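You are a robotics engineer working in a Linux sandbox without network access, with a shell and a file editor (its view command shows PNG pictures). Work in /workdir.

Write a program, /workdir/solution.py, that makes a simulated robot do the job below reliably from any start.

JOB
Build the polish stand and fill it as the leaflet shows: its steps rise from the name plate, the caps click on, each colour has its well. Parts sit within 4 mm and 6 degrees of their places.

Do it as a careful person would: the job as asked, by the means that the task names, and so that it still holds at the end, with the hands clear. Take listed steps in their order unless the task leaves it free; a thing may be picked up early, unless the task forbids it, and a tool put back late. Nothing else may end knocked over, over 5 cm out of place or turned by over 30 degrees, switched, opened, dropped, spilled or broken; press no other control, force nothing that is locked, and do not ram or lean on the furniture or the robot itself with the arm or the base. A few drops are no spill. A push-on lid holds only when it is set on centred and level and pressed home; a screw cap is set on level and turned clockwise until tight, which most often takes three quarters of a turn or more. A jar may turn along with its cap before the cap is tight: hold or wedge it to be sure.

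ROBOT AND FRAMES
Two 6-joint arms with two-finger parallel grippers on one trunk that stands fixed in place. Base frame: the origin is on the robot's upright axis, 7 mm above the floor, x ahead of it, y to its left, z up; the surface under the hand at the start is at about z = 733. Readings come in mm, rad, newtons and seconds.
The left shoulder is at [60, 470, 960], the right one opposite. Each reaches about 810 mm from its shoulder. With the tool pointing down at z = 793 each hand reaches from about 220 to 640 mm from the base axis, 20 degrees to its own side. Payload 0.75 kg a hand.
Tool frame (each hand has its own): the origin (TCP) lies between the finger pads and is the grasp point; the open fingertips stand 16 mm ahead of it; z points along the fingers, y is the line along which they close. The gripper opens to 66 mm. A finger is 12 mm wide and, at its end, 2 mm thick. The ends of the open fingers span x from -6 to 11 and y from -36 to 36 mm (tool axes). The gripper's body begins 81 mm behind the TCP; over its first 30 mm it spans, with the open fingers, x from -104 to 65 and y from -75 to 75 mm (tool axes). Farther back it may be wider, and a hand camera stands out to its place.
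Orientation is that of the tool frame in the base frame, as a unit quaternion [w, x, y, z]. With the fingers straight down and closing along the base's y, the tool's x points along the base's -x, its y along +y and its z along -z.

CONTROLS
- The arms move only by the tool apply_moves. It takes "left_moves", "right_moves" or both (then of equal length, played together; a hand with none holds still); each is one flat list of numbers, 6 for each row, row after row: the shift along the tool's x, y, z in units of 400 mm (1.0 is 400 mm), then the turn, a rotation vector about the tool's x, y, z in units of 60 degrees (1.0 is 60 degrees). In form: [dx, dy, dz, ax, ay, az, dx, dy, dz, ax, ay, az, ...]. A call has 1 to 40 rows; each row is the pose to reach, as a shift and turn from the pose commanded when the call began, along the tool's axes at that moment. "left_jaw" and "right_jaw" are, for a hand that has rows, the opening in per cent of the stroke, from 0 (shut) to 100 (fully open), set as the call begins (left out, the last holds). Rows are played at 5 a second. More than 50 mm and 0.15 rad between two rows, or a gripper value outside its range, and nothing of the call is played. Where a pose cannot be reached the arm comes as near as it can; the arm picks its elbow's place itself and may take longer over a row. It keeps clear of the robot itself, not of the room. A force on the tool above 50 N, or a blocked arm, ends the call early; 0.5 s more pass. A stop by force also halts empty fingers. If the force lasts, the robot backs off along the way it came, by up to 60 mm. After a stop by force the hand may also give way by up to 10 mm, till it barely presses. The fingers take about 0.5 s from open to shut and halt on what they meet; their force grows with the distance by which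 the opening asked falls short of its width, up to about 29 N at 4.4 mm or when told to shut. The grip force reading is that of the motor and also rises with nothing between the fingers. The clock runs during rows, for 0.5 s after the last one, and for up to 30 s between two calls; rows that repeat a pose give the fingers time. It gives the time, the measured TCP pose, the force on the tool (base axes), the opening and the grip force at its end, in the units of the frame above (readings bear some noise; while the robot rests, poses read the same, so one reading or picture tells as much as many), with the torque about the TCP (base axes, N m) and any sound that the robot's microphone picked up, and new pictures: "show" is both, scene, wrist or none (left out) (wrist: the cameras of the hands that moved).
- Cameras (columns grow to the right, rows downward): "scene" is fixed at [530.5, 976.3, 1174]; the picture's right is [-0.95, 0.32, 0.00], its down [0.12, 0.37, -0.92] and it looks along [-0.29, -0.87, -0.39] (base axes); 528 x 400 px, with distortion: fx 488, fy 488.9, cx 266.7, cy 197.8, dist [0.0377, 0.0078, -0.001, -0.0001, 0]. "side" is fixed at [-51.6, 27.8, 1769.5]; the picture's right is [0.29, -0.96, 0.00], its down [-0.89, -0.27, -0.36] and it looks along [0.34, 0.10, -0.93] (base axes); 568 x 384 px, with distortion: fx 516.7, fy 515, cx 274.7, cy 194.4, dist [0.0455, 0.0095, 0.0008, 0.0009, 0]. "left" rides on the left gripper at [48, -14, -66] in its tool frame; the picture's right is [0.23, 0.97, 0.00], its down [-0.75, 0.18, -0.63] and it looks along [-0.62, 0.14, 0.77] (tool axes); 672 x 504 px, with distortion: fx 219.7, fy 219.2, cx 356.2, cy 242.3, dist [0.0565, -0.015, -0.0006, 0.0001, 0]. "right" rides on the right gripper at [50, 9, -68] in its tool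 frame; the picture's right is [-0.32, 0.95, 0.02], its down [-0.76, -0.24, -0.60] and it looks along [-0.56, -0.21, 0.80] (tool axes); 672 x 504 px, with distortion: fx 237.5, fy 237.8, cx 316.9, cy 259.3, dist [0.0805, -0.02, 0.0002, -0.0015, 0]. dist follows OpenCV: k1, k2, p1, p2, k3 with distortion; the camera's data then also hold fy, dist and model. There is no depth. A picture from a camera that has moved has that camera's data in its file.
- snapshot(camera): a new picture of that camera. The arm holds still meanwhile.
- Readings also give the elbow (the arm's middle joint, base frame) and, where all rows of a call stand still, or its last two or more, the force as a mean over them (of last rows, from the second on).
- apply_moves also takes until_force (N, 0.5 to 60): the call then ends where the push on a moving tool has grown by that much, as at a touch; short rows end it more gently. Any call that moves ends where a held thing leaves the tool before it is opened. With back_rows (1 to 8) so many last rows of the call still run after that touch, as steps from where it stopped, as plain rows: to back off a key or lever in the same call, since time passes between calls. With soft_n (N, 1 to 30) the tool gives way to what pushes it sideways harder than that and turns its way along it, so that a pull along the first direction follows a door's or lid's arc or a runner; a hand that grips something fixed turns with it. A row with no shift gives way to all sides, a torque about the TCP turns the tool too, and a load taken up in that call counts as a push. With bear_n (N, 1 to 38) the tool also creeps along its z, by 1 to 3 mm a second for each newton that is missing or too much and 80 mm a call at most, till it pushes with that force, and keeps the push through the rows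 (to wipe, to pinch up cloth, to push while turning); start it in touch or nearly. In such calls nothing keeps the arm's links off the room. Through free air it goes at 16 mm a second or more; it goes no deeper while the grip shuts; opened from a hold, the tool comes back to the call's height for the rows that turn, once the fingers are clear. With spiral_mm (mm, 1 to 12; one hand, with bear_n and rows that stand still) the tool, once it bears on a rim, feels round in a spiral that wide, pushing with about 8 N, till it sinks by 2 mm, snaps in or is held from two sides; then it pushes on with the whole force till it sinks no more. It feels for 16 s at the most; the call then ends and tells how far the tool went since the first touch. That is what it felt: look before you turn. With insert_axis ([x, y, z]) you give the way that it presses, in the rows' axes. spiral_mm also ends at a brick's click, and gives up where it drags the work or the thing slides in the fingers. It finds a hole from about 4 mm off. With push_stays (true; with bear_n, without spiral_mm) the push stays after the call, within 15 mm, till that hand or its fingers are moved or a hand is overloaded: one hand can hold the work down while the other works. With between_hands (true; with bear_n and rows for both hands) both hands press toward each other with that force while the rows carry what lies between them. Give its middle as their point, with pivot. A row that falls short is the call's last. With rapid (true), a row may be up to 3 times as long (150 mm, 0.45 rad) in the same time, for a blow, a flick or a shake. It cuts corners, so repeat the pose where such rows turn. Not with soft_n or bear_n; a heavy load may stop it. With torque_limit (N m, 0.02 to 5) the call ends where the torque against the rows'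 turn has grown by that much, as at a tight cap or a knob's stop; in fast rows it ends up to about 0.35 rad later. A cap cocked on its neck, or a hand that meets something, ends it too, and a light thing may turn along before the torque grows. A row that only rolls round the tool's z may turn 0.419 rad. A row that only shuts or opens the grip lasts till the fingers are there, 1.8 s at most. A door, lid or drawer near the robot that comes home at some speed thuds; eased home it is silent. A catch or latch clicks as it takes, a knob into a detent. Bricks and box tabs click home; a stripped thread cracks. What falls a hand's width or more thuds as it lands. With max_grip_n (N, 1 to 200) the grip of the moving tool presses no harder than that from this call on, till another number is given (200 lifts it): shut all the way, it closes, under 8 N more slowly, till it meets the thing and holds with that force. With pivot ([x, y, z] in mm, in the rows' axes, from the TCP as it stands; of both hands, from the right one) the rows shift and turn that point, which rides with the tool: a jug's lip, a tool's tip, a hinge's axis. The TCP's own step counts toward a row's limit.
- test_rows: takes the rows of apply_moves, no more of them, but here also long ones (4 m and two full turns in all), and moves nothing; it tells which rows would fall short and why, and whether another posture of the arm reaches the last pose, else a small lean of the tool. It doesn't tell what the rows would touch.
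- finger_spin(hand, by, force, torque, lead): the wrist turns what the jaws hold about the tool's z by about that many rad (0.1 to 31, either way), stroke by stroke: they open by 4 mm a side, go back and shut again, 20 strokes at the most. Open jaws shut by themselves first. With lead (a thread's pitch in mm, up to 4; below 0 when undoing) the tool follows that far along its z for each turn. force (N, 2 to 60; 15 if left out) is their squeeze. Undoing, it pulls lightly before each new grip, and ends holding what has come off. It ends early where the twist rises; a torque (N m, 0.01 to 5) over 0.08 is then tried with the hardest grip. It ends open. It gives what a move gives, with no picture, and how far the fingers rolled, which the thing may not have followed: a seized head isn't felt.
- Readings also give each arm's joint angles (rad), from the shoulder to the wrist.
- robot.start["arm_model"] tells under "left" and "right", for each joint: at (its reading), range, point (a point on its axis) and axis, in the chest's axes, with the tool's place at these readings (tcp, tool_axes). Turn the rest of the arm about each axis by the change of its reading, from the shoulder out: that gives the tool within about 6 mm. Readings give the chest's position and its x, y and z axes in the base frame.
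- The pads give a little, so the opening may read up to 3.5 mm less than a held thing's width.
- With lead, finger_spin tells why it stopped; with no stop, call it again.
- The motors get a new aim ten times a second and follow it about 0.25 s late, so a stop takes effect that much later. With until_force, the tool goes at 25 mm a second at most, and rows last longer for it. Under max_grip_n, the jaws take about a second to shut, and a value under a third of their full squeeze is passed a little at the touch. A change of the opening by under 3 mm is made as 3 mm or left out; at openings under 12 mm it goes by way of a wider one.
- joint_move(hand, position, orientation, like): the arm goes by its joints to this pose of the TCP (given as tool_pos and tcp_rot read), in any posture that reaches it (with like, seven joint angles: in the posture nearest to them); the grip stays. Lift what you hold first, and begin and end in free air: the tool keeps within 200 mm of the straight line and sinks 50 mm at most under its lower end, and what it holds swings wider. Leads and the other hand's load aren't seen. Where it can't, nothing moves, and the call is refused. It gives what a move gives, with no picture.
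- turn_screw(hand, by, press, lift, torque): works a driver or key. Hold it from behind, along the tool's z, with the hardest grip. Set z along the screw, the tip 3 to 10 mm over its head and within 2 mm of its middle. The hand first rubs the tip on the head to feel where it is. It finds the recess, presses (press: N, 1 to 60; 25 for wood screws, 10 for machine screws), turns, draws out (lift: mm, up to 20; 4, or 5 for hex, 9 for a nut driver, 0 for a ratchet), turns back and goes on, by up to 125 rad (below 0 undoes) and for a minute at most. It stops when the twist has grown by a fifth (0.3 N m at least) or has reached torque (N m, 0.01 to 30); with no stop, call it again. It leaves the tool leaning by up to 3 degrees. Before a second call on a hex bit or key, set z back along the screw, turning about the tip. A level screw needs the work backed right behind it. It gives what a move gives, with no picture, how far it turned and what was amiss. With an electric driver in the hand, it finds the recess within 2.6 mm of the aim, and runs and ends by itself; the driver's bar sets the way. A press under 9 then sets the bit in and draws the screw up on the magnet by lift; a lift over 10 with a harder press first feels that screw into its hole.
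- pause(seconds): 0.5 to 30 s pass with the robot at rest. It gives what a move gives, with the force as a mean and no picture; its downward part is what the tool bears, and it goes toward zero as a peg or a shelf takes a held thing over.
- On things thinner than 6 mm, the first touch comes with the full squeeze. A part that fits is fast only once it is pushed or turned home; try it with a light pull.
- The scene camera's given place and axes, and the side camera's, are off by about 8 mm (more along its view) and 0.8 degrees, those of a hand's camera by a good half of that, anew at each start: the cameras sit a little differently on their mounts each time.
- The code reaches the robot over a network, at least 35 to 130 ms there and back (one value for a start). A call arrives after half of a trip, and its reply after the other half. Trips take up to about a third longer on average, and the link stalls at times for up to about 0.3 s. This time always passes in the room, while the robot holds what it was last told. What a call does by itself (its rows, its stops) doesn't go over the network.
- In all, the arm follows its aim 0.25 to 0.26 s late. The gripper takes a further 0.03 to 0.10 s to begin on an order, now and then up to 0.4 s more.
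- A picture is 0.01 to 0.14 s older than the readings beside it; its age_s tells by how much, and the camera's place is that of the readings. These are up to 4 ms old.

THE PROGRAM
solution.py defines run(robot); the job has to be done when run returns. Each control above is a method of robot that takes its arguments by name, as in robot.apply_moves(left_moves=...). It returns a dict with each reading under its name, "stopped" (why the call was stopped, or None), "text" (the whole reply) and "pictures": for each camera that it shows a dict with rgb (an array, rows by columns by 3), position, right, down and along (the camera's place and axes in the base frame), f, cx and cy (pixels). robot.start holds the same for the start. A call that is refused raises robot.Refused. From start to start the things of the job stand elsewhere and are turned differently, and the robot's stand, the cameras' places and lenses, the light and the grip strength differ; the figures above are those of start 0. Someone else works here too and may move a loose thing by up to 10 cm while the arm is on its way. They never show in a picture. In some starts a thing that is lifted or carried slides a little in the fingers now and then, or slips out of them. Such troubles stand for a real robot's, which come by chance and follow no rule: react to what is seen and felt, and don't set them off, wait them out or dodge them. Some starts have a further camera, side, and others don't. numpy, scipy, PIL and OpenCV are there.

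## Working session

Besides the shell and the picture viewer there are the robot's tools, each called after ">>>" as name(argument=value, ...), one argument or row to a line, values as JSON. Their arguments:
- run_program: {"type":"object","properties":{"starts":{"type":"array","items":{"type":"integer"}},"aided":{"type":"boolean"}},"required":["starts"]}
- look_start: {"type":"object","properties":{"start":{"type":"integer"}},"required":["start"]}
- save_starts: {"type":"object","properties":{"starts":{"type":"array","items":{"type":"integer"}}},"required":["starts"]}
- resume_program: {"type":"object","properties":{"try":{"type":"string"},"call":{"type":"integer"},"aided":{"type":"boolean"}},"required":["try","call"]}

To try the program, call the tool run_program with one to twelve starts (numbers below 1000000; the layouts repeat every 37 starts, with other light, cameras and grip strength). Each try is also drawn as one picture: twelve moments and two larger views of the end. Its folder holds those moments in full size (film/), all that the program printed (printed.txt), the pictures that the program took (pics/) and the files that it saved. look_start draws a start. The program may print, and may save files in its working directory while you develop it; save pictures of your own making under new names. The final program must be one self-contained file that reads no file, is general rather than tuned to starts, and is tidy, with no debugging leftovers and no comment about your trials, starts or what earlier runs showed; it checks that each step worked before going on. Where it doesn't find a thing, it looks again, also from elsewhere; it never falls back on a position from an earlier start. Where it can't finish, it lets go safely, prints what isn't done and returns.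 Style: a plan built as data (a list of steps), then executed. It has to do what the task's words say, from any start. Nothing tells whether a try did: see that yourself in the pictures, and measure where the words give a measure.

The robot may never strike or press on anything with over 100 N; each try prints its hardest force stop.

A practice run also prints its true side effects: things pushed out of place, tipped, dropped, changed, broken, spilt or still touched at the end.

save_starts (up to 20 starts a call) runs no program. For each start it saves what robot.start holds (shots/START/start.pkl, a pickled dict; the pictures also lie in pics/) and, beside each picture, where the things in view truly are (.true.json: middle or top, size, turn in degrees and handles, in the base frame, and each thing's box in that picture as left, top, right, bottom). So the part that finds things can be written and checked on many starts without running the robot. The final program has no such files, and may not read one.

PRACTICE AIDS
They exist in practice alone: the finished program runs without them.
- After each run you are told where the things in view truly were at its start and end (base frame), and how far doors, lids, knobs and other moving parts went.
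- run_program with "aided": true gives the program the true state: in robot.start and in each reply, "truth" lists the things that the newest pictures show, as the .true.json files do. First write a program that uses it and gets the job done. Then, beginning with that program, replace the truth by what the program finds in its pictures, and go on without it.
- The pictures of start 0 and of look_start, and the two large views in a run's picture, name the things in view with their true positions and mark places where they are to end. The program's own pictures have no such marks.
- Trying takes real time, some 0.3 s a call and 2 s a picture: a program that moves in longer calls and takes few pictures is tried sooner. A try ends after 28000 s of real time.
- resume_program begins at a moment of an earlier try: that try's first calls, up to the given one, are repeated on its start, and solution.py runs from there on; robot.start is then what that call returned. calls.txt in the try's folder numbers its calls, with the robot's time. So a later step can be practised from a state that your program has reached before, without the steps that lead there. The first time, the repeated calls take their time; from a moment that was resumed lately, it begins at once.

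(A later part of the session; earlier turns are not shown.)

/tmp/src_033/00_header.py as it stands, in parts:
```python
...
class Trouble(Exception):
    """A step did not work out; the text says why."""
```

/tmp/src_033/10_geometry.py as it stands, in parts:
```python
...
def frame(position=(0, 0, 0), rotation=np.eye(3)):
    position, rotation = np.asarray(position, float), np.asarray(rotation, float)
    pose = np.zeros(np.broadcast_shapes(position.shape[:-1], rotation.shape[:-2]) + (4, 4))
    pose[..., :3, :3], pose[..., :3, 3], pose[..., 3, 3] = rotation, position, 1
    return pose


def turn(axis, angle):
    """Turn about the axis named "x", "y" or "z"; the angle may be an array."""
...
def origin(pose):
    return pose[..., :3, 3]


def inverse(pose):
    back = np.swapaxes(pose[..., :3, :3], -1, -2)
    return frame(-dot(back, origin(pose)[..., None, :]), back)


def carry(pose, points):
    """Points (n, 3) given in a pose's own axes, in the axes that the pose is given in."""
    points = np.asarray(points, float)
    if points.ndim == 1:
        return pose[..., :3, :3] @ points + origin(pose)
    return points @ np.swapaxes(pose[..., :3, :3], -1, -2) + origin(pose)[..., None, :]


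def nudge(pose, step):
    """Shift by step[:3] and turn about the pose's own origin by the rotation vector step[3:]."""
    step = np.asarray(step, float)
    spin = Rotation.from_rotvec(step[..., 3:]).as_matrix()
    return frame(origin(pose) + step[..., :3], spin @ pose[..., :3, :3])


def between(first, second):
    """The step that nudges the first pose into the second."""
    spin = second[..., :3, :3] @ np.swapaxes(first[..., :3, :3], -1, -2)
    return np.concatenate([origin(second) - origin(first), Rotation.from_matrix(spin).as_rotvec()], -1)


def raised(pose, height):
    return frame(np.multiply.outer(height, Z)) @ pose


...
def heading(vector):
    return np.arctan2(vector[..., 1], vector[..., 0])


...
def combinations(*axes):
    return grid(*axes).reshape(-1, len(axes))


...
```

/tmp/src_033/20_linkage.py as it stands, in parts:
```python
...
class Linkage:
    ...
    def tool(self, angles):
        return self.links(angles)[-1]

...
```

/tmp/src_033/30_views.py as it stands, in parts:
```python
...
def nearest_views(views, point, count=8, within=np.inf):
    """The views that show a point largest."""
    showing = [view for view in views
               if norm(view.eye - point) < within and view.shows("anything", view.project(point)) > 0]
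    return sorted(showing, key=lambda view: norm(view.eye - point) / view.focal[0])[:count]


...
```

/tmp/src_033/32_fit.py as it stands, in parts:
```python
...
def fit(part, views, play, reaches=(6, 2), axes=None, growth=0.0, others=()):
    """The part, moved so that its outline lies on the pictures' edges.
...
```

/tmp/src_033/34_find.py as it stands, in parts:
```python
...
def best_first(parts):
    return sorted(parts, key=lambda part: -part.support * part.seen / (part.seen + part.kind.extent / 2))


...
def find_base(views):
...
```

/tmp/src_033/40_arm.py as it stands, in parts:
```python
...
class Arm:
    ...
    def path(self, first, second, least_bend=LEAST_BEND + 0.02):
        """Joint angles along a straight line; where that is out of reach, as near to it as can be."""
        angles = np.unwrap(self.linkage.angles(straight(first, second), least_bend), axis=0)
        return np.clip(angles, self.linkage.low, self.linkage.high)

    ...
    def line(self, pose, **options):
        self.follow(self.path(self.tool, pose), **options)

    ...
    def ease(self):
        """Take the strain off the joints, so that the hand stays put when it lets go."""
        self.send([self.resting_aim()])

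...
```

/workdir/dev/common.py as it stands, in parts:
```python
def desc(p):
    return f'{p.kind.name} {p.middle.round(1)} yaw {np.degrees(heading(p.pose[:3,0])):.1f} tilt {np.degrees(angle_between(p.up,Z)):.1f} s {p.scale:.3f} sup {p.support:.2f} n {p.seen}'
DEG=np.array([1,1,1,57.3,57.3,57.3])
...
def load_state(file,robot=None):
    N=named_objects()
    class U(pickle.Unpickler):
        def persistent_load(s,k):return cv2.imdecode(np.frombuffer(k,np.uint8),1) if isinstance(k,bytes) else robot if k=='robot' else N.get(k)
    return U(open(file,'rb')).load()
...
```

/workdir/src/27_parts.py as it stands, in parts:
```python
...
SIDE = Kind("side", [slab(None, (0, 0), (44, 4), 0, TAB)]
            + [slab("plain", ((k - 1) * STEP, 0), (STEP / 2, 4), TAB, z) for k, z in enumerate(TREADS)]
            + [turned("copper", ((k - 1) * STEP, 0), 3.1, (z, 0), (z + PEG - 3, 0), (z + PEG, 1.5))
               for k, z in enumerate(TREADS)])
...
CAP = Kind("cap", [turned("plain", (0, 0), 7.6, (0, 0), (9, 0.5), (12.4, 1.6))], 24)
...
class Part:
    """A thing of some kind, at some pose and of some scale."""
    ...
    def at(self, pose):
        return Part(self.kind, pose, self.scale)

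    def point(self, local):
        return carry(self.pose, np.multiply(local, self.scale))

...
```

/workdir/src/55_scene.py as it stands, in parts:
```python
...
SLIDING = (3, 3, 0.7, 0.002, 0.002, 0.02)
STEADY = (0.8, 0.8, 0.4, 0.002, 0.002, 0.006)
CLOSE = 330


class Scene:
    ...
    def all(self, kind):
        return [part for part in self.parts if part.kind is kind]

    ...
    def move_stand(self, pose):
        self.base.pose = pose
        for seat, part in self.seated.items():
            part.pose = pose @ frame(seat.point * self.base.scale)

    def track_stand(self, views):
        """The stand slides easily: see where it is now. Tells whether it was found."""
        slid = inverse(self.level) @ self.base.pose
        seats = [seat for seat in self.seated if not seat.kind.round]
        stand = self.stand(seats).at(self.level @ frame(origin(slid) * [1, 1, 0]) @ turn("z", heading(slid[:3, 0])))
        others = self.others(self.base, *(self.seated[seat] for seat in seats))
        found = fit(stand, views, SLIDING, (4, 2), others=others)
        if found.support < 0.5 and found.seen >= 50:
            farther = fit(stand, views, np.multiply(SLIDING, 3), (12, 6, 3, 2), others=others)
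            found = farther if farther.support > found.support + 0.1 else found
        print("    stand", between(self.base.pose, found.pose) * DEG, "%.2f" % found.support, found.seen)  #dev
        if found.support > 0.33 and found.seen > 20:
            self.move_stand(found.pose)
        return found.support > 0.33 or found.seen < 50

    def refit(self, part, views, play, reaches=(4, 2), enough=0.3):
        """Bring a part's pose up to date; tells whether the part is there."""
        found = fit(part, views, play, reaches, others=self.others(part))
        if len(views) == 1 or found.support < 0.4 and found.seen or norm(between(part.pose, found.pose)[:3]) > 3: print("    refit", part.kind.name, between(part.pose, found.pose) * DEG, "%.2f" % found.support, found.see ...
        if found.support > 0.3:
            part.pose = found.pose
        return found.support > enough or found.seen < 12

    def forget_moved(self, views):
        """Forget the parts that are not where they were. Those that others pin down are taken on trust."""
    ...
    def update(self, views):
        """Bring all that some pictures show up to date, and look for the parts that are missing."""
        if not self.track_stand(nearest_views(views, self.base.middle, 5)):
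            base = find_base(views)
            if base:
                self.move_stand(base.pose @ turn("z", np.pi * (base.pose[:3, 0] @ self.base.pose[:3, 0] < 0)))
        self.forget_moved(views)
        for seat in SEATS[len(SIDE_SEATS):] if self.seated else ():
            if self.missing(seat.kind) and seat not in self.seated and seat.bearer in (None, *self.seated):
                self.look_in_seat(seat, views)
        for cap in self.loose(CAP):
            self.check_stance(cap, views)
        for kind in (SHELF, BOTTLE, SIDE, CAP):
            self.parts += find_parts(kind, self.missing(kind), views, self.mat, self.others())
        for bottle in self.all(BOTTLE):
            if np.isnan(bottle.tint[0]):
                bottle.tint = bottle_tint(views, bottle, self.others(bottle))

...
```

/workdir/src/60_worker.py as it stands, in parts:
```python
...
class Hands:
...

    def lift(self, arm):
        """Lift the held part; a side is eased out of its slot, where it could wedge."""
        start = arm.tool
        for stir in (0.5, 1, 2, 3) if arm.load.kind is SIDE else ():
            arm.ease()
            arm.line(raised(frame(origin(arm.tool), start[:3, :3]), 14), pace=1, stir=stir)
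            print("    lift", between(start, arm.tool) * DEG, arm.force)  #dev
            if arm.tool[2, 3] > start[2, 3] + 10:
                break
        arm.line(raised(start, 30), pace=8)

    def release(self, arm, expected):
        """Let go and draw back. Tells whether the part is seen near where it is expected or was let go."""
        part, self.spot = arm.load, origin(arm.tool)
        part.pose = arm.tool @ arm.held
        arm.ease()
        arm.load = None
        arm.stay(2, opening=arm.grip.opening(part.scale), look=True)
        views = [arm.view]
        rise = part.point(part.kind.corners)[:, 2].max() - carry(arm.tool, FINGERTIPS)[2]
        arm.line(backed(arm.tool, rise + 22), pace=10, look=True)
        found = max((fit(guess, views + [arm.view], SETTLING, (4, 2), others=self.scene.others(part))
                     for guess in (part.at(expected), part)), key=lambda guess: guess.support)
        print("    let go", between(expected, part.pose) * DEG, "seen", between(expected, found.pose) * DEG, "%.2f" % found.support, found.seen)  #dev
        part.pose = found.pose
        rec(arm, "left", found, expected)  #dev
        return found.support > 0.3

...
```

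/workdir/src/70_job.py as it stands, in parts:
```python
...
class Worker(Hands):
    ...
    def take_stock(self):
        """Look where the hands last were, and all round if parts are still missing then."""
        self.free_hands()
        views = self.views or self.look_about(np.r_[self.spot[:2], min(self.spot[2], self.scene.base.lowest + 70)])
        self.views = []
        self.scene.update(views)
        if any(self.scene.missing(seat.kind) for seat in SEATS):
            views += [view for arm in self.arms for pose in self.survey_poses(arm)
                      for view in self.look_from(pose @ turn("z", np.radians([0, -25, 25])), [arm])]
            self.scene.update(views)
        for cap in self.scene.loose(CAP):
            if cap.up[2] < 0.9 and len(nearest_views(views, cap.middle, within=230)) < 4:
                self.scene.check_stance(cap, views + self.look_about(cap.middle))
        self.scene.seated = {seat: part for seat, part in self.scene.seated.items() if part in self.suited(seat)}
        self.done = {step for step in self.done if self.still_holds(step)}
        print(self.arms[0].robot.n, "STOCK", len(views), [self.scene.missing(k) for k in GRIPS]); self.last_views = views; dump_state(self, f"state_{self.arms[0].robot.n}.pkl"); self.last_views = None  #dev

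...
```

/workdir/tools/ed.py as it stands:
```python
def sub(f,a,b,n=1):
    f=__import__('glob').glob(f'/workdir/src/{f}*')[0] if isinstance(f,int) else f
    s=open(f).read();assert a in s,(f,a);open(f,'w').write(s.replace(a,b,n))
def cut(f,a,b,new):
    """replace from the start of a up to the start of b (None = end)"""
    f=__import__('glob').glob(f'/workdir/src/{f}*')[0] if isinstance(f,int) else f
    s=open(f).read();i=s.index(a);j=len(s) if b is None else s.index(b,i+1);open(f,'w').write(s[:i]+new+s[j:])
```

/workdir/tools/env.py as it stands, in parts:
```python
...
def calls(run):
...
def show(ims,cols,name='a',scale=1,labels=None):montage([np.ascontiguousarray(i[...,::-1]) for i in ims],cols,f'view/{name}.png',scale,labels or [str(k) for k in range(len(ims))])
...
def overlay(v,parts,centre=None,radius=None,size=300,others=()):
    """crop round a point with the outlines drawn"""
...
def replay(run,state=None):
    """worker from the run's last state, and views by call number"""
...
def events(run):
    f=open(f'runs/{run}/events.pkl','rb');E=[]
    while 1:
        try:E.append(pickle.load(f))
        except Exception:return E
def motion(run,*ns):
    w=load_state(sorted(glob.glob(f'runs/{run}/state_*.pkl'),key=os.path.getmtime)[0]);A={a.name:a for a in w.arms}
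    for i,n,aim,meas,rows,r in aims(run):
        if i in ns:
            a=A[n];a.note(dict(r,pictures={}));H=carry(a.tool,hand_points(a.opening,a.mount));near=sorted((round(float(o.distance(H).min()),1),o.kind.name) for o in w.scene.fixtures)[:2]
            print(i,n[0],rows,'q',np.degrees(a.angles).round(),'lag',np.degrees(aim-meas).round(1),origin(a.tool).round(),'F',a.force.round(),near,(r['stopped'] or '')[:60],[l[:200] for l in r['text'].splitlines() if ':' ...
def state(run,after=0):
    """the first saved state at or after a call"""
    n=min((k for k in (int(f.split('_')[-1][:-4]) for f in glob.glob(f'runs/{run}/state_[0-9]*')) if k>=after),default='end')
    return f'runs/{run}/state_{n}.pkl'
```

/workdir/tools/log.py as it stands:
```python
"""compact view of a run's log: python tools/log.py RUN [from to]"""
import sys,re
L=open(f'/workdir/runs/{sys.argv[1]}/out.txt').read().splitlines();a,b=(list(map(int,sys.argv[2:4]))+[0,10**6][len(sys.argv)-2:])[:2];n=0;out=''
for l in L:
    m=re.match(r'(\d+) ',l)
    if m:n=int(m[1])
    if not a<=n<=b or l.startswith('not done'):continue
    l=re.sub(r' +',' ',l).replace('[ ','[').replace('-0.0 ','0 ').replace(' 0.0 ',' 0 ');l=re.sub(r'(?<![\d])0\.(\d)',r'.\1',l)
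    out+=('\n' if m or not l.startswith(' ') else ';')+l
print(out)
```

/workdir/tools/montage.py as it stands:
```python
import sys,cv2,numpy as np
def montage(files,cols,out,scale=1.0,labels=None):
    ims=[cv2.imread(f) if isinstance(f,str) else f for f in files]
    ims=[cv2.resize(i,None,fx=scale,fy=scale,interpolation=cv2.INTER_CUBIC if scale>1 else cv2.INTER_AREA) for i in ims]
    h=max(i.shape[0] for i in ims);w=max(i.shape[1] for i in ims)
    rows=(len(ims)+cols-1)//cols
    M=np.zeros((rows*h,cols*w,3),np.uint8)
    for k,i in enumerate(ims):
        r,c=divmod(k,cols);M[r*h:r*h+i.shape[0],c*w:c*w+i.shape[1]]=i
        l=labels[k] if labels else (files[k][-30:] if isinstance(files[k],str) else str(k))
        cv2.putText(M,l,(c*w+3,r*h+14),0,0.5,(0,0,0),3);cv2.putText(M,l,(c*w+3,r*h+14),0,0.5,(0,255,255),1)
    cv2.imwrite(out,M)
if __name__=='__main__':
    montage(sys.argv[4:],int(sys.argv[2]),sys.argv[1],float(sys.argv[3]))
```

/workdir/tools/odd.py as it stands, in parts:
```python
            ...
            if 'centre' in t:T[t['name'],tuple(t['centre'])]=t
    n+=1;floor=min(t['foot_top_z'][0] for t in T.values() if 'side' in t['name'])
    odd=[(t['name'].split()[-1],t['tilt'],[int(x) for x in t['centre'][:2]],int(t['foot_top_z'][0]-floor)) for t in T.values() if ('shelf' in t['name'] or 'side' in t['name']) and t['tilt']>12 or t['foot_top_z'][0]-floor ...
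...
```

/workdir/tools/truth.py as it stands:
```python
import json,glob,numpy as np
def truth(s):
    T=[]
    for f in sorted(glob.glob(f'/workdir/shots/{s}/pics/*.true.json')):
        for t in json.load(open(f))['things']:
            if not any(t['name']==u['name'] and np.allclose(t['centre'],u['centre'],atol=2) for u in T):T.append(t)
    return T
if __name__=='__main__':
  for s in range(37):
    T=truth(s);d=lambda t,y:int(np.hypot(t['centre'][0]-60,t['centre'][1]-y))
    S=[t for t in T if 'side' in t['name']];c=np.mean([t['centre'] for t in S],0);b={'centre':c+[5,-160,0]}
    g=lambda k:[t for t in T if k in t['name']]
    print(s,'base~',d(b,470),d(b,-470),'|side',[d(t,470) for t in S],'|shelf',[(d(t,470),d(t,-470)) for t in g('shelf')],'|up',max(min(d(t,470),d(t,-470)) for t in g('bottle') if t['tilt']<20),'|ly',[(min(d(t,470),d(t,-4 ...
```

```bash
cd /workdir && grep -n "HOP" runs/034_start557/out.txt | head -12 | cut -c1-200; ./py - <<'E'
from env import *
run='034_start557'
w,V,C=replay(run,state(run,0));sc=w.scene
print([desc(p) for p in sc.all(CAP)]);print(desc(sc.mat))
ns=[i for i in sorted(V) if 180<i<194 or 240<i<244]
c=np.array([538,-358,761.])
vs=nearest_views([V[i] for i in sorted(V) if i<=44],c,3)
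show([overlay(v,[Part(CAP,frame(c-6*Z))],c,45,400) for v in vs+[V[i] for i in ns]],4,labels=['s']*3+list(map(str,ns)))
print(carry(inverse(sc.mat.pose),c))
E
```

```text
8:44 HOP cap [618.2  93.5 752.1] yaw 10.1 tilt 0.7 s 1.024 sup 0.75 n 130 2.7 l g[1 0 6] w15 t29>30 [377 107 754]
14:56 HOP bottle [ 240.8 -426.8  755.9] yaw 52.0 tilt 91.9 s 1.024 sup 0.70 n 450 3.5 r g[ 0  0 49] w16 t23>75 [ 480 -335  753]
20:69 HOP cap [586.6 -32.8 760.9] yaw -2.9 tilt 0.1 s 1.024 sup 0.72 n 127 3.6 r g[2 0 6] w15 t38>38 [ 539 -361  753]
29:83 HOP side [499.0  92.8 809.6] yaw 174.4 tilt 0.4 s 1.024 sup 0.68 n 966 3.1 l g[36  0 72] w8 t30>30 [483 -88 769] | r g[ 8  0 48] w8 t0>0 [ 479 -126  757]
36:98 HOP side [482.6 -88.6 823.7] yaw 144.9 tilt 1.0 s 1.024 sup 0.68 n 966 1.1 r g[ 8  0 48] w8 t1>0 [ 479 -126  757]
51:115 HOP side [503.2 139.5 809.6] yaw 174.9 tilt 0.3 s 1.024 sup 0.67 n 854 1.9 l g[ 8  0 48] w8 t15>15 [493  29 758]
66:132 HOP shelf [ 331.3 -251.1  760.0] yaw -4.3 tilt 0.5 s 1.024 sup 0.78 n 1234 1.1 r g[0 0 6] w42 t15>15 [439 -41 788]
80:148 HOP shelf [414.5 265.5 761.0] yaw 82.2 tilt 0.5 s 1.024 sup 0.80 n 1205 2.0 l g[0 0 6] w42 t30>30 [483 -50 817]
94:164 HOP shelf [369.1 -49.1 759.9] yaw -6.4 tilt 0.4 s 1.024 sup 0.87 n 1085 2.4 r g[ 0 21 10] w13 t15>15 [528 -51 846]
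108:180 HOP cap [ 539.7 -359.0  761.1] yaw 84.7 tilt 0.5 s 1.024 sup 0.72 n 127 1.0 r g[0 0 6] w15 t0>0 [ 431 -120  801]
121:193 HOP cap [ 435.1 -120.0  806.1] yaw -5.3 tilt 2.2 s 1.024 sup 0.50 n 18 1.3 r g[0 0 6] w15 t2>0 [ 432 -123  801]
131:200 HOP cap [377.0 105.7 760.6] yaw 10.2 tilt 0.2 s 1.024 sup 0.75 n 130 1.6 r g[1 0 6] w15 t30>31 [ 432 -121  801]
['cap [503.  335.  751.5] yaw -0.0 tilt 0.2 s 1.024 sup 0.89 n 112', 'cap [390.9 209.2 760.4] yaw -1.1 tilt 0.1 s 1.024 sup 0.84 n 100', 'cap [582.8 227.6 761.8] yaw 2.3 tilt 0.1 s 1.024 sup 0.82 n 120', 'cap [618.2  93.5 752.1] yaw 10.1 tilt 0.7 s 1.024 sup 0.75 n 130', 'cap [586.5 328.8 751.6] yaw -1.0 tilt 0.1 s 1.024 sup 0.75 n 73', 'cap [586.6 -32.8 760.9] yaw -2.9 tilt 0.1 s 1.024 sup 0.72 n 127']
mat [486.3 -47.5 753.9] yaw -5.3 tilt 0.2 s 1.024 sup 0.00 n 0
[  80.17 -304.36    8.06]
```

View /workdir/view/a.png

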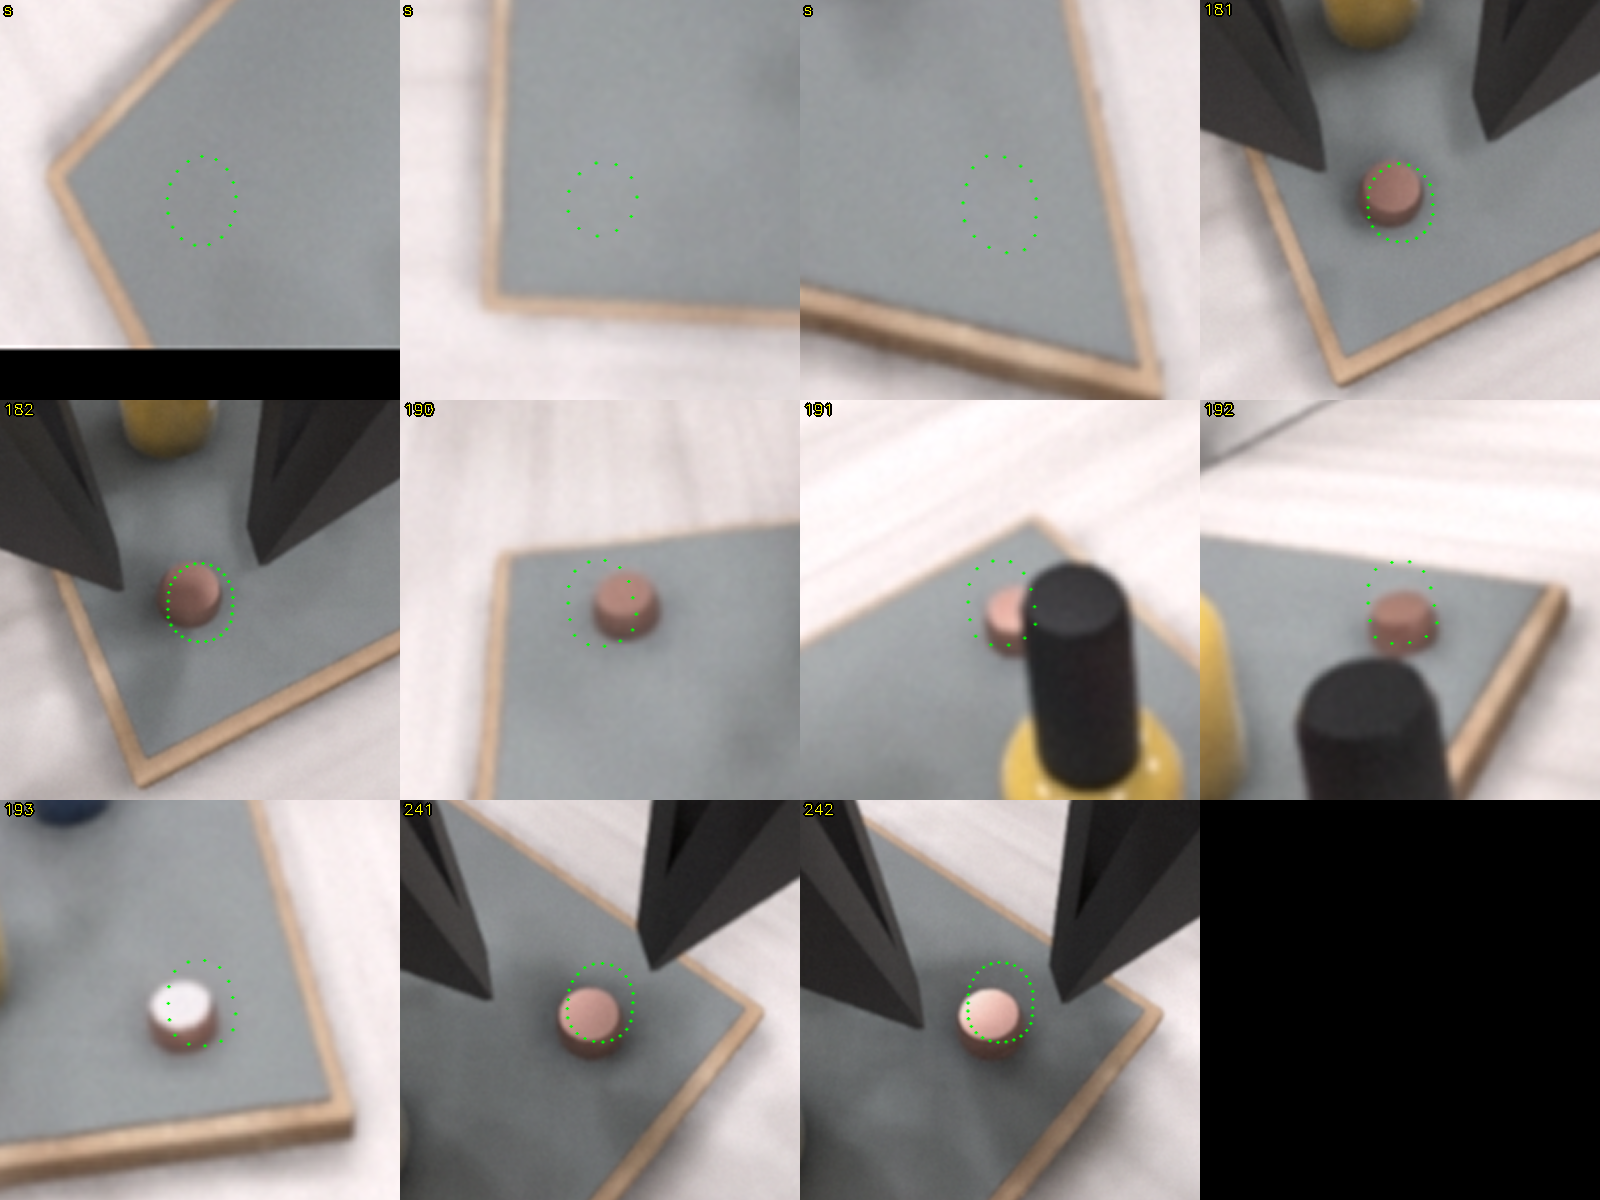

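```bash
cd /workdir && sed -n 20,28p runs/034_start557/out.txt | cut -c1-200; ./py - <<'E'
from env import *
run='034_start557'
motion(run,*range(76,84),*range(183,187))
w,V,C=replay(run,state(run,0));sc=w.scene
for i in list(range(76,86))+[100,135,150,170,181,182,186,190,241]:
    T=[t for t in C[i][2].get('truth',[]) if 'cap' in t['name'] and t['centre'][1]<-200];print(i,[(t['centre'],t['tilt'],t['foot_top_z']) for t in T])
E
```

```text
69 HOP cap [586.6 -32.8 760.9] yaw -2.9 tilt 0.1 s 1.024 sup 0.72 n 127 3.6 r g[2 0 6] w15 t38>38 [ 539 -361  753]
    refit cap [-1.2  0.3  0.1 -0.0  0.0 -0.3] 0.65 31
    refit cap [-0.8  0.2  0.3 -0.0 -0.0  0.1] 0.74 28
    closed 14.5 [ 0.8  0.9 -0.2  0.3 -0.2 -0.1]
    load [-1.2  0.0 -0.4 -0.0  0.1  0.0] 0.78 13
    let go [-0.1  0.4  2.1  0.1 -0.2  0.1] seen [ 0.3  1.8  1.8 -0.4 -0.3  0.0] 0.63 65
81 STEP read the chart cpu 29
   chart 2 0.88 [ 0.1 -0.7  0.5  0.1 -0.0 -0.1]
83 STEP fit the right side cpu 29
76 r 18 q [  -1.   41.   91.   44.   56. -115.] lag [-0.3 -0.1 -0.8 -0.1  0.3  0.2] [ 537. -363.  796.] F [-1. -0.  4.] [(135.0, 'leaflet'), (202.0, 'base')]  ["right joints allow a turn about the tool's z of: [5.061, -1.047]"]
77 r 5 q [  -1.   43.   90.   45.   54. -117.] lag [-0.2 -0.2 -1.1  0.2 -0.1 -0. ] [ 538. -364.  777.] F [-11.   0.   4.] [(132.1, 'leaflet'), (202.6, 'base')]  ["right joints allow a turn about the tool's z of: [5.061, -0.873]"]
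78 r 6 q [  -1.   44.   90.   45.   54. -118.] lag [-0.1  0.2 -1.1  0.1 -0.5 -0.2] [ 539. -364.  774.] F [-19.  -0.  16.] [(131.2, 'leaflet'), (202.4, 'base')]  ["right joints allow a turn about the tool's z of: [5.061, -0.873]"]
79 r 1 q [  -1.   44.   90.   45.   54. -118.] lag [ 0.  -1.2 -0.4 -0.  -0.1 -0. ] [ 539. -364.  774.] F [-2. -0.  1.] [(131.2, 'leaflet'), (202.4, 'base')]  ["right joints allow a turn about the tool's z of: [5.061, -0.873]"]
80 r 2 q [  -1.   44.   90.   45.   54. -118.] lag [-0.  -1.2 -0.3  0.4 -0.1 -0.1] [ 539. -364.  774.] F [-3.  0. -2.] [(129.8, 'leaflet'), (202.8, 'base')]  ["right joints allow a turn about the tool's z of: [5.061, -0.873]"]
81 r 5 q [  -1.   40.   91.   43.   57. -114.] lag [ 0.  -1.9 -0.1 -0.1  0.3 -0. ] [ 538. -365.  805.] F [13.  1. -7.] [(135.1, 'leaflet'), (204.4, 'base')]  ["right joints allow a turn about the tool's z of: [5.061, -1.047]"]
82 r 20 q [ 42.  41.  63. -36.  59.  69.] lag [-0.  -0.4 -0.4 -0.7 -0.6  0.5] [ 569. -147.  922.] F [-8. -7.  1.] [(131.1, 'leaflet'), (136.1, 'base')]  ["right joints allow a turn about the tool's z of: [1.745, -4.189]"]
83 r 5 q [ 34.  29.  84. -25.  37.  38.] lag [-0.2 -2.1  0.2  0.3 -0.6 -0.3] [ 568. -190.  921.] F [14. 11. -3.] [(109.6, 'leaflet'), (133.7, 'base')]  ["right joints allow a turn about the tool's z of: [2.269, -3.665]"]
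183 r 3 q [  14.   40.   86.   -3.   53. -145.] lag [ 0.2 -0.3 -0.2 -0.1 -0.   0.5] [ 529. -358.  779.] F [ 0. -1.  4.] [(93.9, 'leaflet'), (153.1, 'base')]  ["right joints allow a turn about the tool's z of: [5.585, -0.524]"]
184 r 4 q [  14.   41.   86.   -3.   52. -145.] lag [ 0.1 -0.3 -0.8 -0.1 -0.2  0.3] [ 531. -357.  773.] F [-11.  -4.   4.] [(90.5, 'leaflet'), (149.3, 'base')]  ["right joints allow a turn about the tool's z of: [5.585, -0.524]"]
185 r 3 q [  14.   41.   86.   -3.   52. -145.] lag [ 0.1 -0.2 -0.7  0.1 -0.3  0.1] [ 531. -358.  774.] F [-14.  -4.  10.] [(90.6, 'leaflet'), (149.9, 'base')]  ["right joints allow a turn about the tool's z of: [5.585, -0.524]"]
186 r 6 q [  14.   39.   86.   -3.   54. -145.] lag [-0.1 -3.3 -1.2  0.1  1.8 -0.1] [ 530. -357.  792.] F [-6. -2. -0.] [(97.5, 'leaflet'), (159.4, 'base')] stopped in row 3 (right hand): the held thing left the tool; ["right joints allow a turn about the tool's z of: [5.585, -0.524]", 'stopped in row 3 (right hand): the held thing left the tool; the commanded pose is now the measured one']
76 [([539.0, -360.0, 777.0], 1, [771.0, 784.0])]
77 [([540.0, -361.0, 758.0], 1, [752.0, 765.0])]
78 [([541.0, -361.0, 755.0], 0, [749.0, 762.0])]
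79 [([541.0, -361.0, 755.0], 0, [749.0, 762.0])]
80 [([541.0, -361.0, 755.0], 0, [749.0, 762.0])]
81 [([541.0, -361.0, 755.0], 0, [749.0, 762.0])]
82 [([541.0, -361.0, 755.0], 0, [749.0, 762.0])]
83 [([541.0, -361.0, 755.0], 0, [749.0, 762.0])]
84 [([541.0, -361.0, 755.0], 0, [749.0, 762.0])]
85 [([541.0, -361.0, 755.0], 0, [749.0, 762.0])]
100 [([541.0, -361.0, 755.0], 0, [749.0, 762.0])]
135 [([541.0, -361.0, 755.0], 0, [749.0, 762.0])]
150 [([541.0, -361.0, 755.0], 0, [749.0, 762.0])]
170 [([541.0, -361.0, 755.0], 0, [749.0, 762.0])]
181 [([535.0, -361.0, 749.0], 5, [742.0, 756.0])]
182 [([535.0, -361.0, 749.0], 5, [742.0, 756.0])]
186 [([535.0, -361.0, 750.0], 0, [743.0, 756.0])]
190 [([535.0, -361.0, 750.0], 0, [743.0, 756.0])]
241 [([535.0, -361.0, 750.0], 5, [742.0, 757.0])]
```

```bash
cd /workdir && ./py - <<'E'
from env import *
from collections import defaultdict
D=defaultdict(list)
for d in sorted(glob.glob('runs/03[1234]_*')):
    run=os.path.basename(d)
    C=calls(run);E=events(run)
    for n,arm,what,kind,*_ in E:
        if what=='took' and kind!='side' and arm+'_moves' in C[n+1][1]:
            dz=C[n+1][2][arm+'_tool_pos'][2]-C[n][2][arm+'_tool_pos'][2];D[kind].append(dz)
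            if dz<22:print(run,n,kind,round(dz,1),(C[n+1][2]['stopped'] or '')[30:70])
for k in D:print(k,len(D[k]),np.quantile(D[k],[0,.01,.1,.5,.9,.99,1]))
E
grep -h -A1 "STEP find the parts\|STEP look the stand" runs/03[1234]_*/out.txt | grep "stand \[" | awk '{print $(NF-1), $NF}' | sort -n | head -20 | tr '\n' ';'
```

```text
032_start508 98 bottle 21.6 
033_start546 361 bottle 21.0 
033_start549 85 bottle 20.4 
034_start557 185 cap 18.2  the held thing left the tool; the comma
034_start557 245 cap 1.2 
bottle 497 [20.4  22.79 26.16 29.1  30.84 31.91 34.1 ]
shelf 136 [23.6  25.78 27.95 29.9  31.1  31.8  32.1 ]
cap 271 [ 1.2  24.12 28.   30.5  31.7  32.86 33.4 ]
0.00 0;0.00 0;0.00 0;0.13 293;0.40 522;0.42 524;0.42 527;0.44 525;0.45 515;0.45 529;0.46 518;0.47 512;0.47 517;0.49 474;0.56 666;0.57 1422;0.58 1427;0.58 1431;0.58 1749;0.58 1752;
```

```bash
cd /workdir && ./py - <<'E'
from ed import *
cut(60,'    def lift(self, arm):','    def release(','''    def lift(self, arm):
        """Lift the held part, or let go if it does not come. A side is eased out of its slot, where it could wedge."""
        part, start = arm.load, arm.tool
        for stir in (0.5, 1, 2, 3) if part.kind is SIDE else ():
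            arm.ease()
            arm.line(raised(frame(origin(arm.tool), start[:3, :3]), 14), pace=1, stir=stir)
            print("    lift", between(start, arm.tool) * DEG, arm.force)  #dev
            if arm.tool[2, 3] > start[2, 3] + 10:
                break
        arm.line(raised(start, 30), pace=8)
        if arm.tool[2, 3] < start[2, 3] + 10:
            self.release(arm, part.pose)
            raise Trouble(f"the {part.kind.name} is stuck")

''')
cut(55,'    def track_stand(','    def refit(','''    def track_stand(self, views, steps=np.zeros((1, 6))):
        """The stand slides easily: see where it is now, if need be some steps away. Tells whether it was found."""
        slid = inverse(self.level) @ self.base.pose
        seats = [seat for seat in self.seated if not seat.kind.round]
        stand = self.stand(seats).at(self.level @ frame(origin(slid) * [1, 1, 0]) @ turn("z", heading(slid[:3, 0])))
        others = self.others(self.base, *(self.seated[seat] for seat in seats))
        found = fit(stand, views, SLIDING, (4, 2), others=others)
        if found.support < 0.5 and found.seen >= 50:
            farther = best_first(fit(stand.at(pose), views, np.multiply(SLIDING, 3), (12, 6, 3, 2), others=others)
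                                 for pose in nudge(stand.pose, steps))[0]
            found = farther if farther.support > found.support + 0.1 else found
        print("    stand", between(self.base.pose, found.pose) * DEG, "%.2f" % found.support, found.seen)  #dev
        if found.support > 0.33 and found.seen > 20:
            self.move_stand(found.pose)
        return found.support > 0.33 or found.seen < 50

''')
cut(55,'        if not self.track_stand(nearest_views(views, self.base.middle, 5)):','        self.forget_moved(views)','''        if not self.track_stand(nearest_views(views, self.base.middle, 5)):
            base = find_base(views)
            if base:
                self.move_stand(base.pose @ turn("z", np.pi * (base.pose[:3, 0] @ self.base.pose[:3, 0] < 0)))
            elif not self.track_stand(nearest_views(views, self.base.middle, 3), FAR_STEPS):
                raise Trouble("the stand is not to be found")
''')
sub(55,"CLOSE = 330\n","FAR_STEPS = combinations(range(-60, 61, 20), range(-60, 61, 20), [0], [0], [0], (-0.15, 0, 0.15))\nCLOSE = 330\n")
sub(70,"""        self.views = []
        self.scene.update(views)
""","""        self.views, self.spot = [], self.scene.base.point(70 * Z)
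        self.scene.update(views)
""")
E
./py - <<'E'
from env import *
run='034_start557'
w=load_state(state(run,200));sc=w.scene
views=load_state(state(run,289)).last_views
for vs in (views[:4],views):
    p=sc.base.pose
    t=time.time();print(sc.track_stand(nearest_views(vs,sc.base.middle,3),FAR_STEPS),time.time()-t,desc(sc.base));sc.move_stand(p)
print([t for t in calls(run)[289][2]['truth'] if 'shelf' in t['name']])
E
```

```text
    stand [-27.35 -14.08   0.65  -0.39   0.26  -4.54] 0.61 252
True 12.95258355140686 base [456.6 -61.1 762.4] yaw -9.6 tilt 0.5 s 1.024 sup 0.00 n 0
    stand [-27.72  -7.26  -0.24   0.09   0.52  -4.12] 0.76 812
True 27.95937204360962 base [456.3 -54.4 761.5] yaw -9.2 tilt 0.2 s 1.024 sup 0.00 n 0
[{'name': 'bamboo shelf', 'centre': [458.0, -57.0, 819.0], 'size': [186.0, 43.0, 14.0], 'yaw': -99.0, 'tilt': 0, 'foot_top_z': [812.0, 826.0]}, {'name': 'bamboo shelf', 'centre': [503.0, -64.0, 848.0], 'size': [186.0, 43.0, 14.0], 'yaw': 81.0, 'tilt': 0, 'foot_top_z': [841.0, 855.0]}, {'name': 'bamboo shelf', 'centre': [414.0, -49.0, 789.0], 'size': [186.0, 43.0, 14.0], 'yaw': 81.0, 'tilt': 0, 'foot_top_z': [782.0, 796.0]}]
```

```bash
cd /workdir && ./py - <<'E'
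from ed import *
sub(55,"farther.support > found.support + 0.1 else","farther.support > max(found.support + 0.1, 0.45) else")
E
python tools/log.py 034_start560 88 150 | cut -c1-1900; echo; python tools/log.py 034_start554 148 196 | cut -c1-1000; echo;  python tools/log.py 034_start551 133 160 | cut -c1-1000; echo;  python tools/log.py 034_start556 345 372 | cut -c1-1000
```

```text
89 STEP fit the left side cpu 31
89 HOP side [412.6 415.9 805.8] yaw -177.4 tilt .2 s .971 sup .60 n 720 1.3 l g[8 0 48] w8 t15>15 [417 312 757]; refit side [-.3 -.3 -.1 -.1 0 -.0] .81 91; refit side [-.1 .1 -.2 -.1 .1 .0] .77 102; closed 6.7 [0 .3 -.9 .2 0 .2]; lift [.6 -.6 14.7 0 .1 -.1] [-.9 -.2 -8.3]; load [-.7 -1.0 .4 .1 -.4 1.4] .80 112; stand [-.3 .9 -.3 -.1 0 -.1] .88 48; load [-.4 0 -1.2 0 -.4 .3] .79 111; stand [.1 0 .2 0 0 -.2] .85 38; above [.7 .5 12.9 .2 -.2 -.2]; in 4.1 [1.0 -.3 11.7 -.2 -.2 .3] [.3 1.4 20.4]; load [-.2 .3 -.8 -.1 -.6 .0] .78 111; stand [.0 .3 0 .0 0 .0] .85 39; above [1.2 -.6 12.9 .3 -.3 -.1]; in 4.1 [2.1 -.8 12.2 -.3 -.4 .3] [-5.9 2.1 16.0]; load [-.2 -.3 .4 .1 -.3 -.2] .77 111; stand [.1 -.4 0 0 0 -.1] .84 41; above [-.5 .6 13.5 0 .3 .2]; in 4.1 [1.6 -.2 11.8 -.3 -.4 .4] [-8.5 4.0 17.1]; load [-.4 .1 0 -.1 -.5 .1] .77 111; stand [.2 0 -.1 0 0 .1] .80 41; above [-1.3 0 13.6 -.1 .1 .1]; in 4.1 [2.0 -.2 11.8 .1 -.2 .1] [-13.9 4.7 14.3]; load [-.3 0 -.5 0 -.6 -.1] .77 111; stand [.1 -.1 0 0 0 -.0] .84 40; above [-1.0 .8 13.6 .2 0 -.1]; in 4.1 [2.1 -.2 12.0 -.2 -.4 .3] [-7.3 2.9 16.9]
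118 TROUBLE fit the left side: the side does not go in
118 STEP find the parts cpu 32; load [-.2 .6 .6 -.4 -.3 -.1] .59 111; let go [.7 .2 .4 .2 -.2 -.0] seen [.0 .9 -1.2 .3 -.2 .6] .67 248; stand [.1 -.6 .5 0 -.1 .1] .76 682; refit bottle [.3 0 0 .2 .1 -.3] .69 65
130 STOCK 5 [0, 0, 0, 0]
130 STEP fit the left side cpu 33
130 HOP side [421.3 240.3 819.8] yaw -26.3 tilt .9 s .971 sup .60 n 720 1.0 l g[8 0 48] w8 t1>0 [418 312 757]; refit side [-.3 -1.2 -.1 -1.1 .3 -.7] .73 125; refit side [-.3 -.3 -.1 -.2 .2 -.2] .72 132; closed 6.7 [.5 0 -.2 .2 .1 -.2]; lift [-.6 .1 13.8 .1 .1 .1] [1.9 -.3 -8.9]; load [1.1 -.6 -.5 .3 1.6 .4] .72 99; stand [-.2 .6 -.5 0 .1 -.1] .85 44; load [-.4 -.1 -.1 .3 -.3 .2] .76 99; stand [-.2 0 .5 0 .0 -.2] .84 36; above [.6 -.2 12.2 -.1 0 .1]; in 4.1 [.6 -.3 10.4 0 -.2 .1] [-5.9 1.5 19.8]; load [1.0 .3 .7 -.2 1.2 .5] .76 101; stand [.0 -.4 .2 0 0 -.1] .88 36; above [.0 .4 13.8 0 .0 .1]; in 4.1 [.2 -.9 3.0 -.1 -.1 .3] [-3.3 -.4 2.3]; swung 1.4; let go [.7 -1.0 -.7 -.2 -.4 .3] seen [-.6 .4 -1.4 .4 -.3 .8] .78 258; stand [0 1.1 -.5 .1 -.1 .4] .73 101
150 STEP fit the bottom shelf cpu 34
150 HOP shelf [297.5 215.4 760.8] yaw 4.0 tilt .5 s .971 sup .86 n 1236 1.0 l g[0 0 6] w42 t0>0 [378 238 786]; refit shelf [-.5 .2 -.5 0 0 -.0] .94 216; refit shelf [-.1 -.1 .1 0 -.1 .0] .87 221; closed 40.1 [-.1 -.4 -1.3 -.2 .2 .2]; load [.2 0 -.2 0 .0 .0] .84 212; stand [-.4 0 0 -.1 .1 .2] .87 13; load [-.1 .2 0 .0 0 .0] .85 213; stand [-.8 0 0 -.1 .1 .1] .84 12; above [.7 -.7 22.0 0 -.1 -.2]; in 8.9 [.2 -.1 8.5 -.1 -.1 .3] [1.0 -.4 2.6]; swung .2; let go [.5 -.3 -.4 -.1 -.1 .2] seen [.2 -.2 -.3 -.2 .2 .2] .88 442; stand [-.4 -.3 -.2 -.1 .1 .2] .77 23


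156 STEP click on the right cap of the bottom shelf cpu 32; stand [-.4 1.4 .8 -.1 .2 .1] .88 311; refit shelf [.1 0 .1 0 0 -.3] .90 98
162 press right [.0 0 -1.0] [-.7 -.8 1.6 0 0 .0]; push 8 [-1.3 -1.5 -2.0] [5.5 5.0 11.8]; push 13 [-1.4 -1.5 -2.1] [3.2 3.4 15.7]; push 18 [-1.7 -1.8 -2.7] [-7.8 -6.8 20.8]; push 23 [-1.7 -1.7 -2.9] [-4.7 -4.5 25.5]; push 27 [-1.6 -1.5 -3.1] [-10.1 -9.1 30.2]; push 30 [-1.4 -1.0 -3.1] [-12.1 -12.1 32.7]; push 33 [-1.2 -.7 -3.1] [-3.1 -3.6 36.5]; push 36 [-1.2 -.7 -3.2] [-12.0 -11.0 39.4]; push 40 [-1.2 -.6 -3.3] [-10.0 -9.0 42.8]
173 TROUBLE click on the right cap of the bottom shelf: the cap did not click
173 STEP find the parts cpu 32; stand [1.0 -.3 -.2 -.1 -.1 -.1] .80 1476; refit bottle [-.8 .3 .5 .3 .5 2.0] .79 79; refit bottle [-.1 .4 .1 .1 0 -1.6] .75 48
180 STOCK 5 [0, 0, 0, 0]
180 STEP click on the right cap of the bottom shelf cpu 33; stand [-.3 .1 .6 .1 .3 -.0] .79 222; refit shelf [-.1 .3 .1 0 0 -.0] .80 22
185 press right [.0 0 -1.0] [.5 -1.0 1.2 -.1 -.2 -.3]; push 8 [-.7 -2.4 -2.4] [-2.9 -2.7 10.1]; push 13 [-.5 -2.0 -2.6] [-3.9 -4.8 16.5]; push 18 [-.3 -1.6 -2.9] [-4.4 -5.9 22.2]; push 23 [-.8 -1.7 -3.6] [-4.4 -3.7 26.3]; push 27 [-.8 -1.5 -3.8] [-6.5 -8.2 29.9]; push 30 [-.8 -1.5 -3.8] [-6.8 -7.5 32.1]; push 33 [-.6 -1.4 -4.0] [-6.1 -7.5 36.2]; HEARD snap; push 36 [-1.0 -1.9 -4.1] [-12.0 -12.0 38.1]
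195 STEP put on the left cap of the bottom shelf cpu 33
195 HOP cap [304.5 307.5 741.9] yaw -2.5 tilt .3 s 1.024 sup .81 n 117 1.1 l g[0 0 6] w15 t15>15 [364 20 792]; refit cap [0 -.6 .1 0 .1 -.2] .79 27; refit cap [-.2 .2 -.2 -.1 0 -.1] .75 32; closed 14.8 [.7 -.3 -.5 -.1 -.2 .6]; load [.5 0 .4 0 -.2 -.0] .75 13; stand [-.3 -.2 -1.9 .1 -.3 .1] .84 266; refit shelf [.3 .5 .6 0 -.1 -.1] .79 209; load [.1 0 .2 0 -.1 -.0] .46 13; stand [.2 .2 .6 0 0 .1] .84 238; refit shelf [.1 .3 .3 0 0 -.1] .75 201; above [0 .3 10.1 0 .1 .3]; in 2.2 [.3 .6 3.4 .1 -.1 .3] [.7 .2 5.7]; let go [.3 .6 3.4 .1 -.1 .3] seen [.3 0 .4 1.2 -1.5 -.2] .58 67; stand [-.1 .2 .4 0 0 .0] .86 272


135 STEP fit the bottom shelf cpu 38
135 HOP shelf [317.9 214.4 767.5] yaw 2.2 tilt .3 s 1.041 sup .79 n 1238 1.1 l g[0 0 6] w42 t15>15 [416 -1 795]; refit shelf [.8 -.6 .3 -.1 0 .0] .94 200; refit shelf [.1 0 0 0 0 .0] .92 222; closed 43.2 [.1 .5 .4 0 0 -.1]; load [-.3 .5 -.4 0 0 .1] .88 218; stand [.3 0 -.7 0 0 .1] .89 9; load [.3 -.1 .3 -.1 .1 -.1] .88 220; stand [.4 0 -.7 0 0 .1] .88 8; above [-1.0 .3 22.7 0 .1 -.3]; in 9.7 [-1.3 -1.1 11.8 -.3 .1 .1] [-7.6 8.4 3.0]; swung 2.2; jam [-1.0 -2.9 2.7 -.9 0 .1] [-.5 .5 7.4]; swung 1.8; let go [.1 -1.6 1.9 -.3 -.1 .0] seen [.1 -.9 -.6 .3 -.3 .1] .89 433; stand [-.8 -5.0 0 0 0 .1] .80 30
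151 TROUBLE fit the bottom shelf: the shelf does not sit right
151 STEP find the parts cpu 40; stand [.5 4.1 -.6 0 -.2 -.4] .73 427; refit bottle [-.3 .6 .8 .2 .1 -.5] .83 74
156 STOCK 4 [0, 0, 0, 0]
156 STEP fit the bottom shelf cpu 40
156 STEP fit the middle shelf cpu 40
156 HOP shelf [346.4 -216.2 767.9] yaw 3.2 tilt .4 s 1.041 sup .91 n 1295 1.3 r g[0 0 6] w42 t15>15 [462 0 824]; refit shelf [.6 .9 0 .1 0 -.0] .96 223; refit shelf [.1 .1 .1 0 .1 -.0] .94 232; closed 43.4 [1.0 .4 -.4 .1 -.2 -.2]; load [-.3 -.4 -.1 0 -.1 -.0] .87 238; stand [.2 .5 -.8 0 .2 .1] .84 52; load [.3 .1 .1 0 0 .0] .85 238; stand [.2 .1 -.1 0 0 -.0] .77 78; above [-1.8 .5 22.9 -.2 .1 .2]; in 9.7 [-1.0 -1.4 3.6 -.5 .3 .4] [4.5 5.3 1.7]; swung .7; let go [-.5 -1.0 .7 -.2 .2 .4] seen [-.2 -.6 .8 0 -.1 .4] .87 458; stand [0 -.5 .1 0 -.1 .1] .87 158


347 STEP put in the middle bottle of the middle shelf cpu 43
347 HOP bottle [479.2 -157.7 785.3] yaw -7.9 tilt .7 s 1.003 sup .84 n 323 2.2 r g[0 0 50] w16 t61>60 [505 130 817]; refit bottle [.4 .2 .2 .1 0 -.4] .89 42; refit bottle [-.1 -.1 0 0 -.1 .0] .87 57; closed 14.8 [-.5 .2 -2.0 .1 .3 -.0]; SLID [46.0 43.0 45.0 39.0 54.0 51.0 40.0 51.0]; load [4.8 -.3 -.5 0 1.6 .3] .53 34; stand [.2 -1.2 .3 .1 .1 .5] .70 50; refit shelf [-.6 -.2 0 0 0 -.2] .55 11; SLID [31.0 32.0 28.0 42.0 24.0 28.0 28.0 21.0]; load [-23.9 0 11.5 0 -1.5 .1] .42 22; stand [-.1 -.1 .1 0 0 .1] .69 57; refit shelf [0 0 0 0 0 -.0] .35 24; above [-4.9 -2.6 -.2 -1.1 1.4 .3]; in 2.7 [-.9 -1.0 1.7 -.3 .3 .1] [-2.9 -5.2 2.4]; swung 1.4; let go [-2.2 -1.8 -5.8 -.7 .6 .3] seen [3.9 -3.9 -.1 -4.7 -7.6 .3] .27 98; stand [.4 .1 0 0 0 -.1] .71 133
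363 TROUBLE put in the middle bottle of the middle shelf: the bottle does not sit right
363 STEP find the parts cpu 44; stand [.4 .6 .2 -.1 -.3 -.3] .69 1027; refit bottle [.7 -.7 0 .1 .1 .2] .73 66; refit bottle [.9 .2 0 -.2 .1 -.9] .79 60; refit bottle [-1.1 1.3 .4 0 .2 -.8] .15 175
369 STOCK 4 [0, 0, 0, 0]
369 STEP put in the middle bottle of the middle shelf cpu 45
369 HOP bottle [510.6 146.7 844.9] yaw 77.1 tilt 58.7 s 1.003 sup .73 n 164 6.0 l g[0 0 17] w28 t26>60 [505 129 817]; refit bottle [-.2 .2 .6 -.2 .1 -.0] .73 71; refit bottle [.1 -.2 0 .1 0 .2] .71 74; closed 26.1 [.9 -.5 .9 0 -.1 .3]; load [.7 .5 1.4 -.2 1.1 -1.1] .88 95; stand [-.4 .6 -.8 0 .3 .2] .86 103; refit shelf [-.8 1.3 .6 .1 0 -.4] .75 26; load [.4 .4 -.1 -.1 .3 -.3] .86 94; stand [.1 0 .1 .1 0 -.0] .81 119; refit shelf [-.2 .2 -.1 0 0 -.1] .68 32; above [0 .5 10.3 .1 0 .3]; in 2.7 [-1.0 1.3 .1 .2 .3 .3] [-5.0 5.9 5.5]; swung .6; let go [-.2 .6 .2 .1 .1 .2] seen [1.1 .3 -.4 0 -1.7 1.4] .89 136; stand [.3 -.3 -.2 0 .0 -.1] .88 168
```

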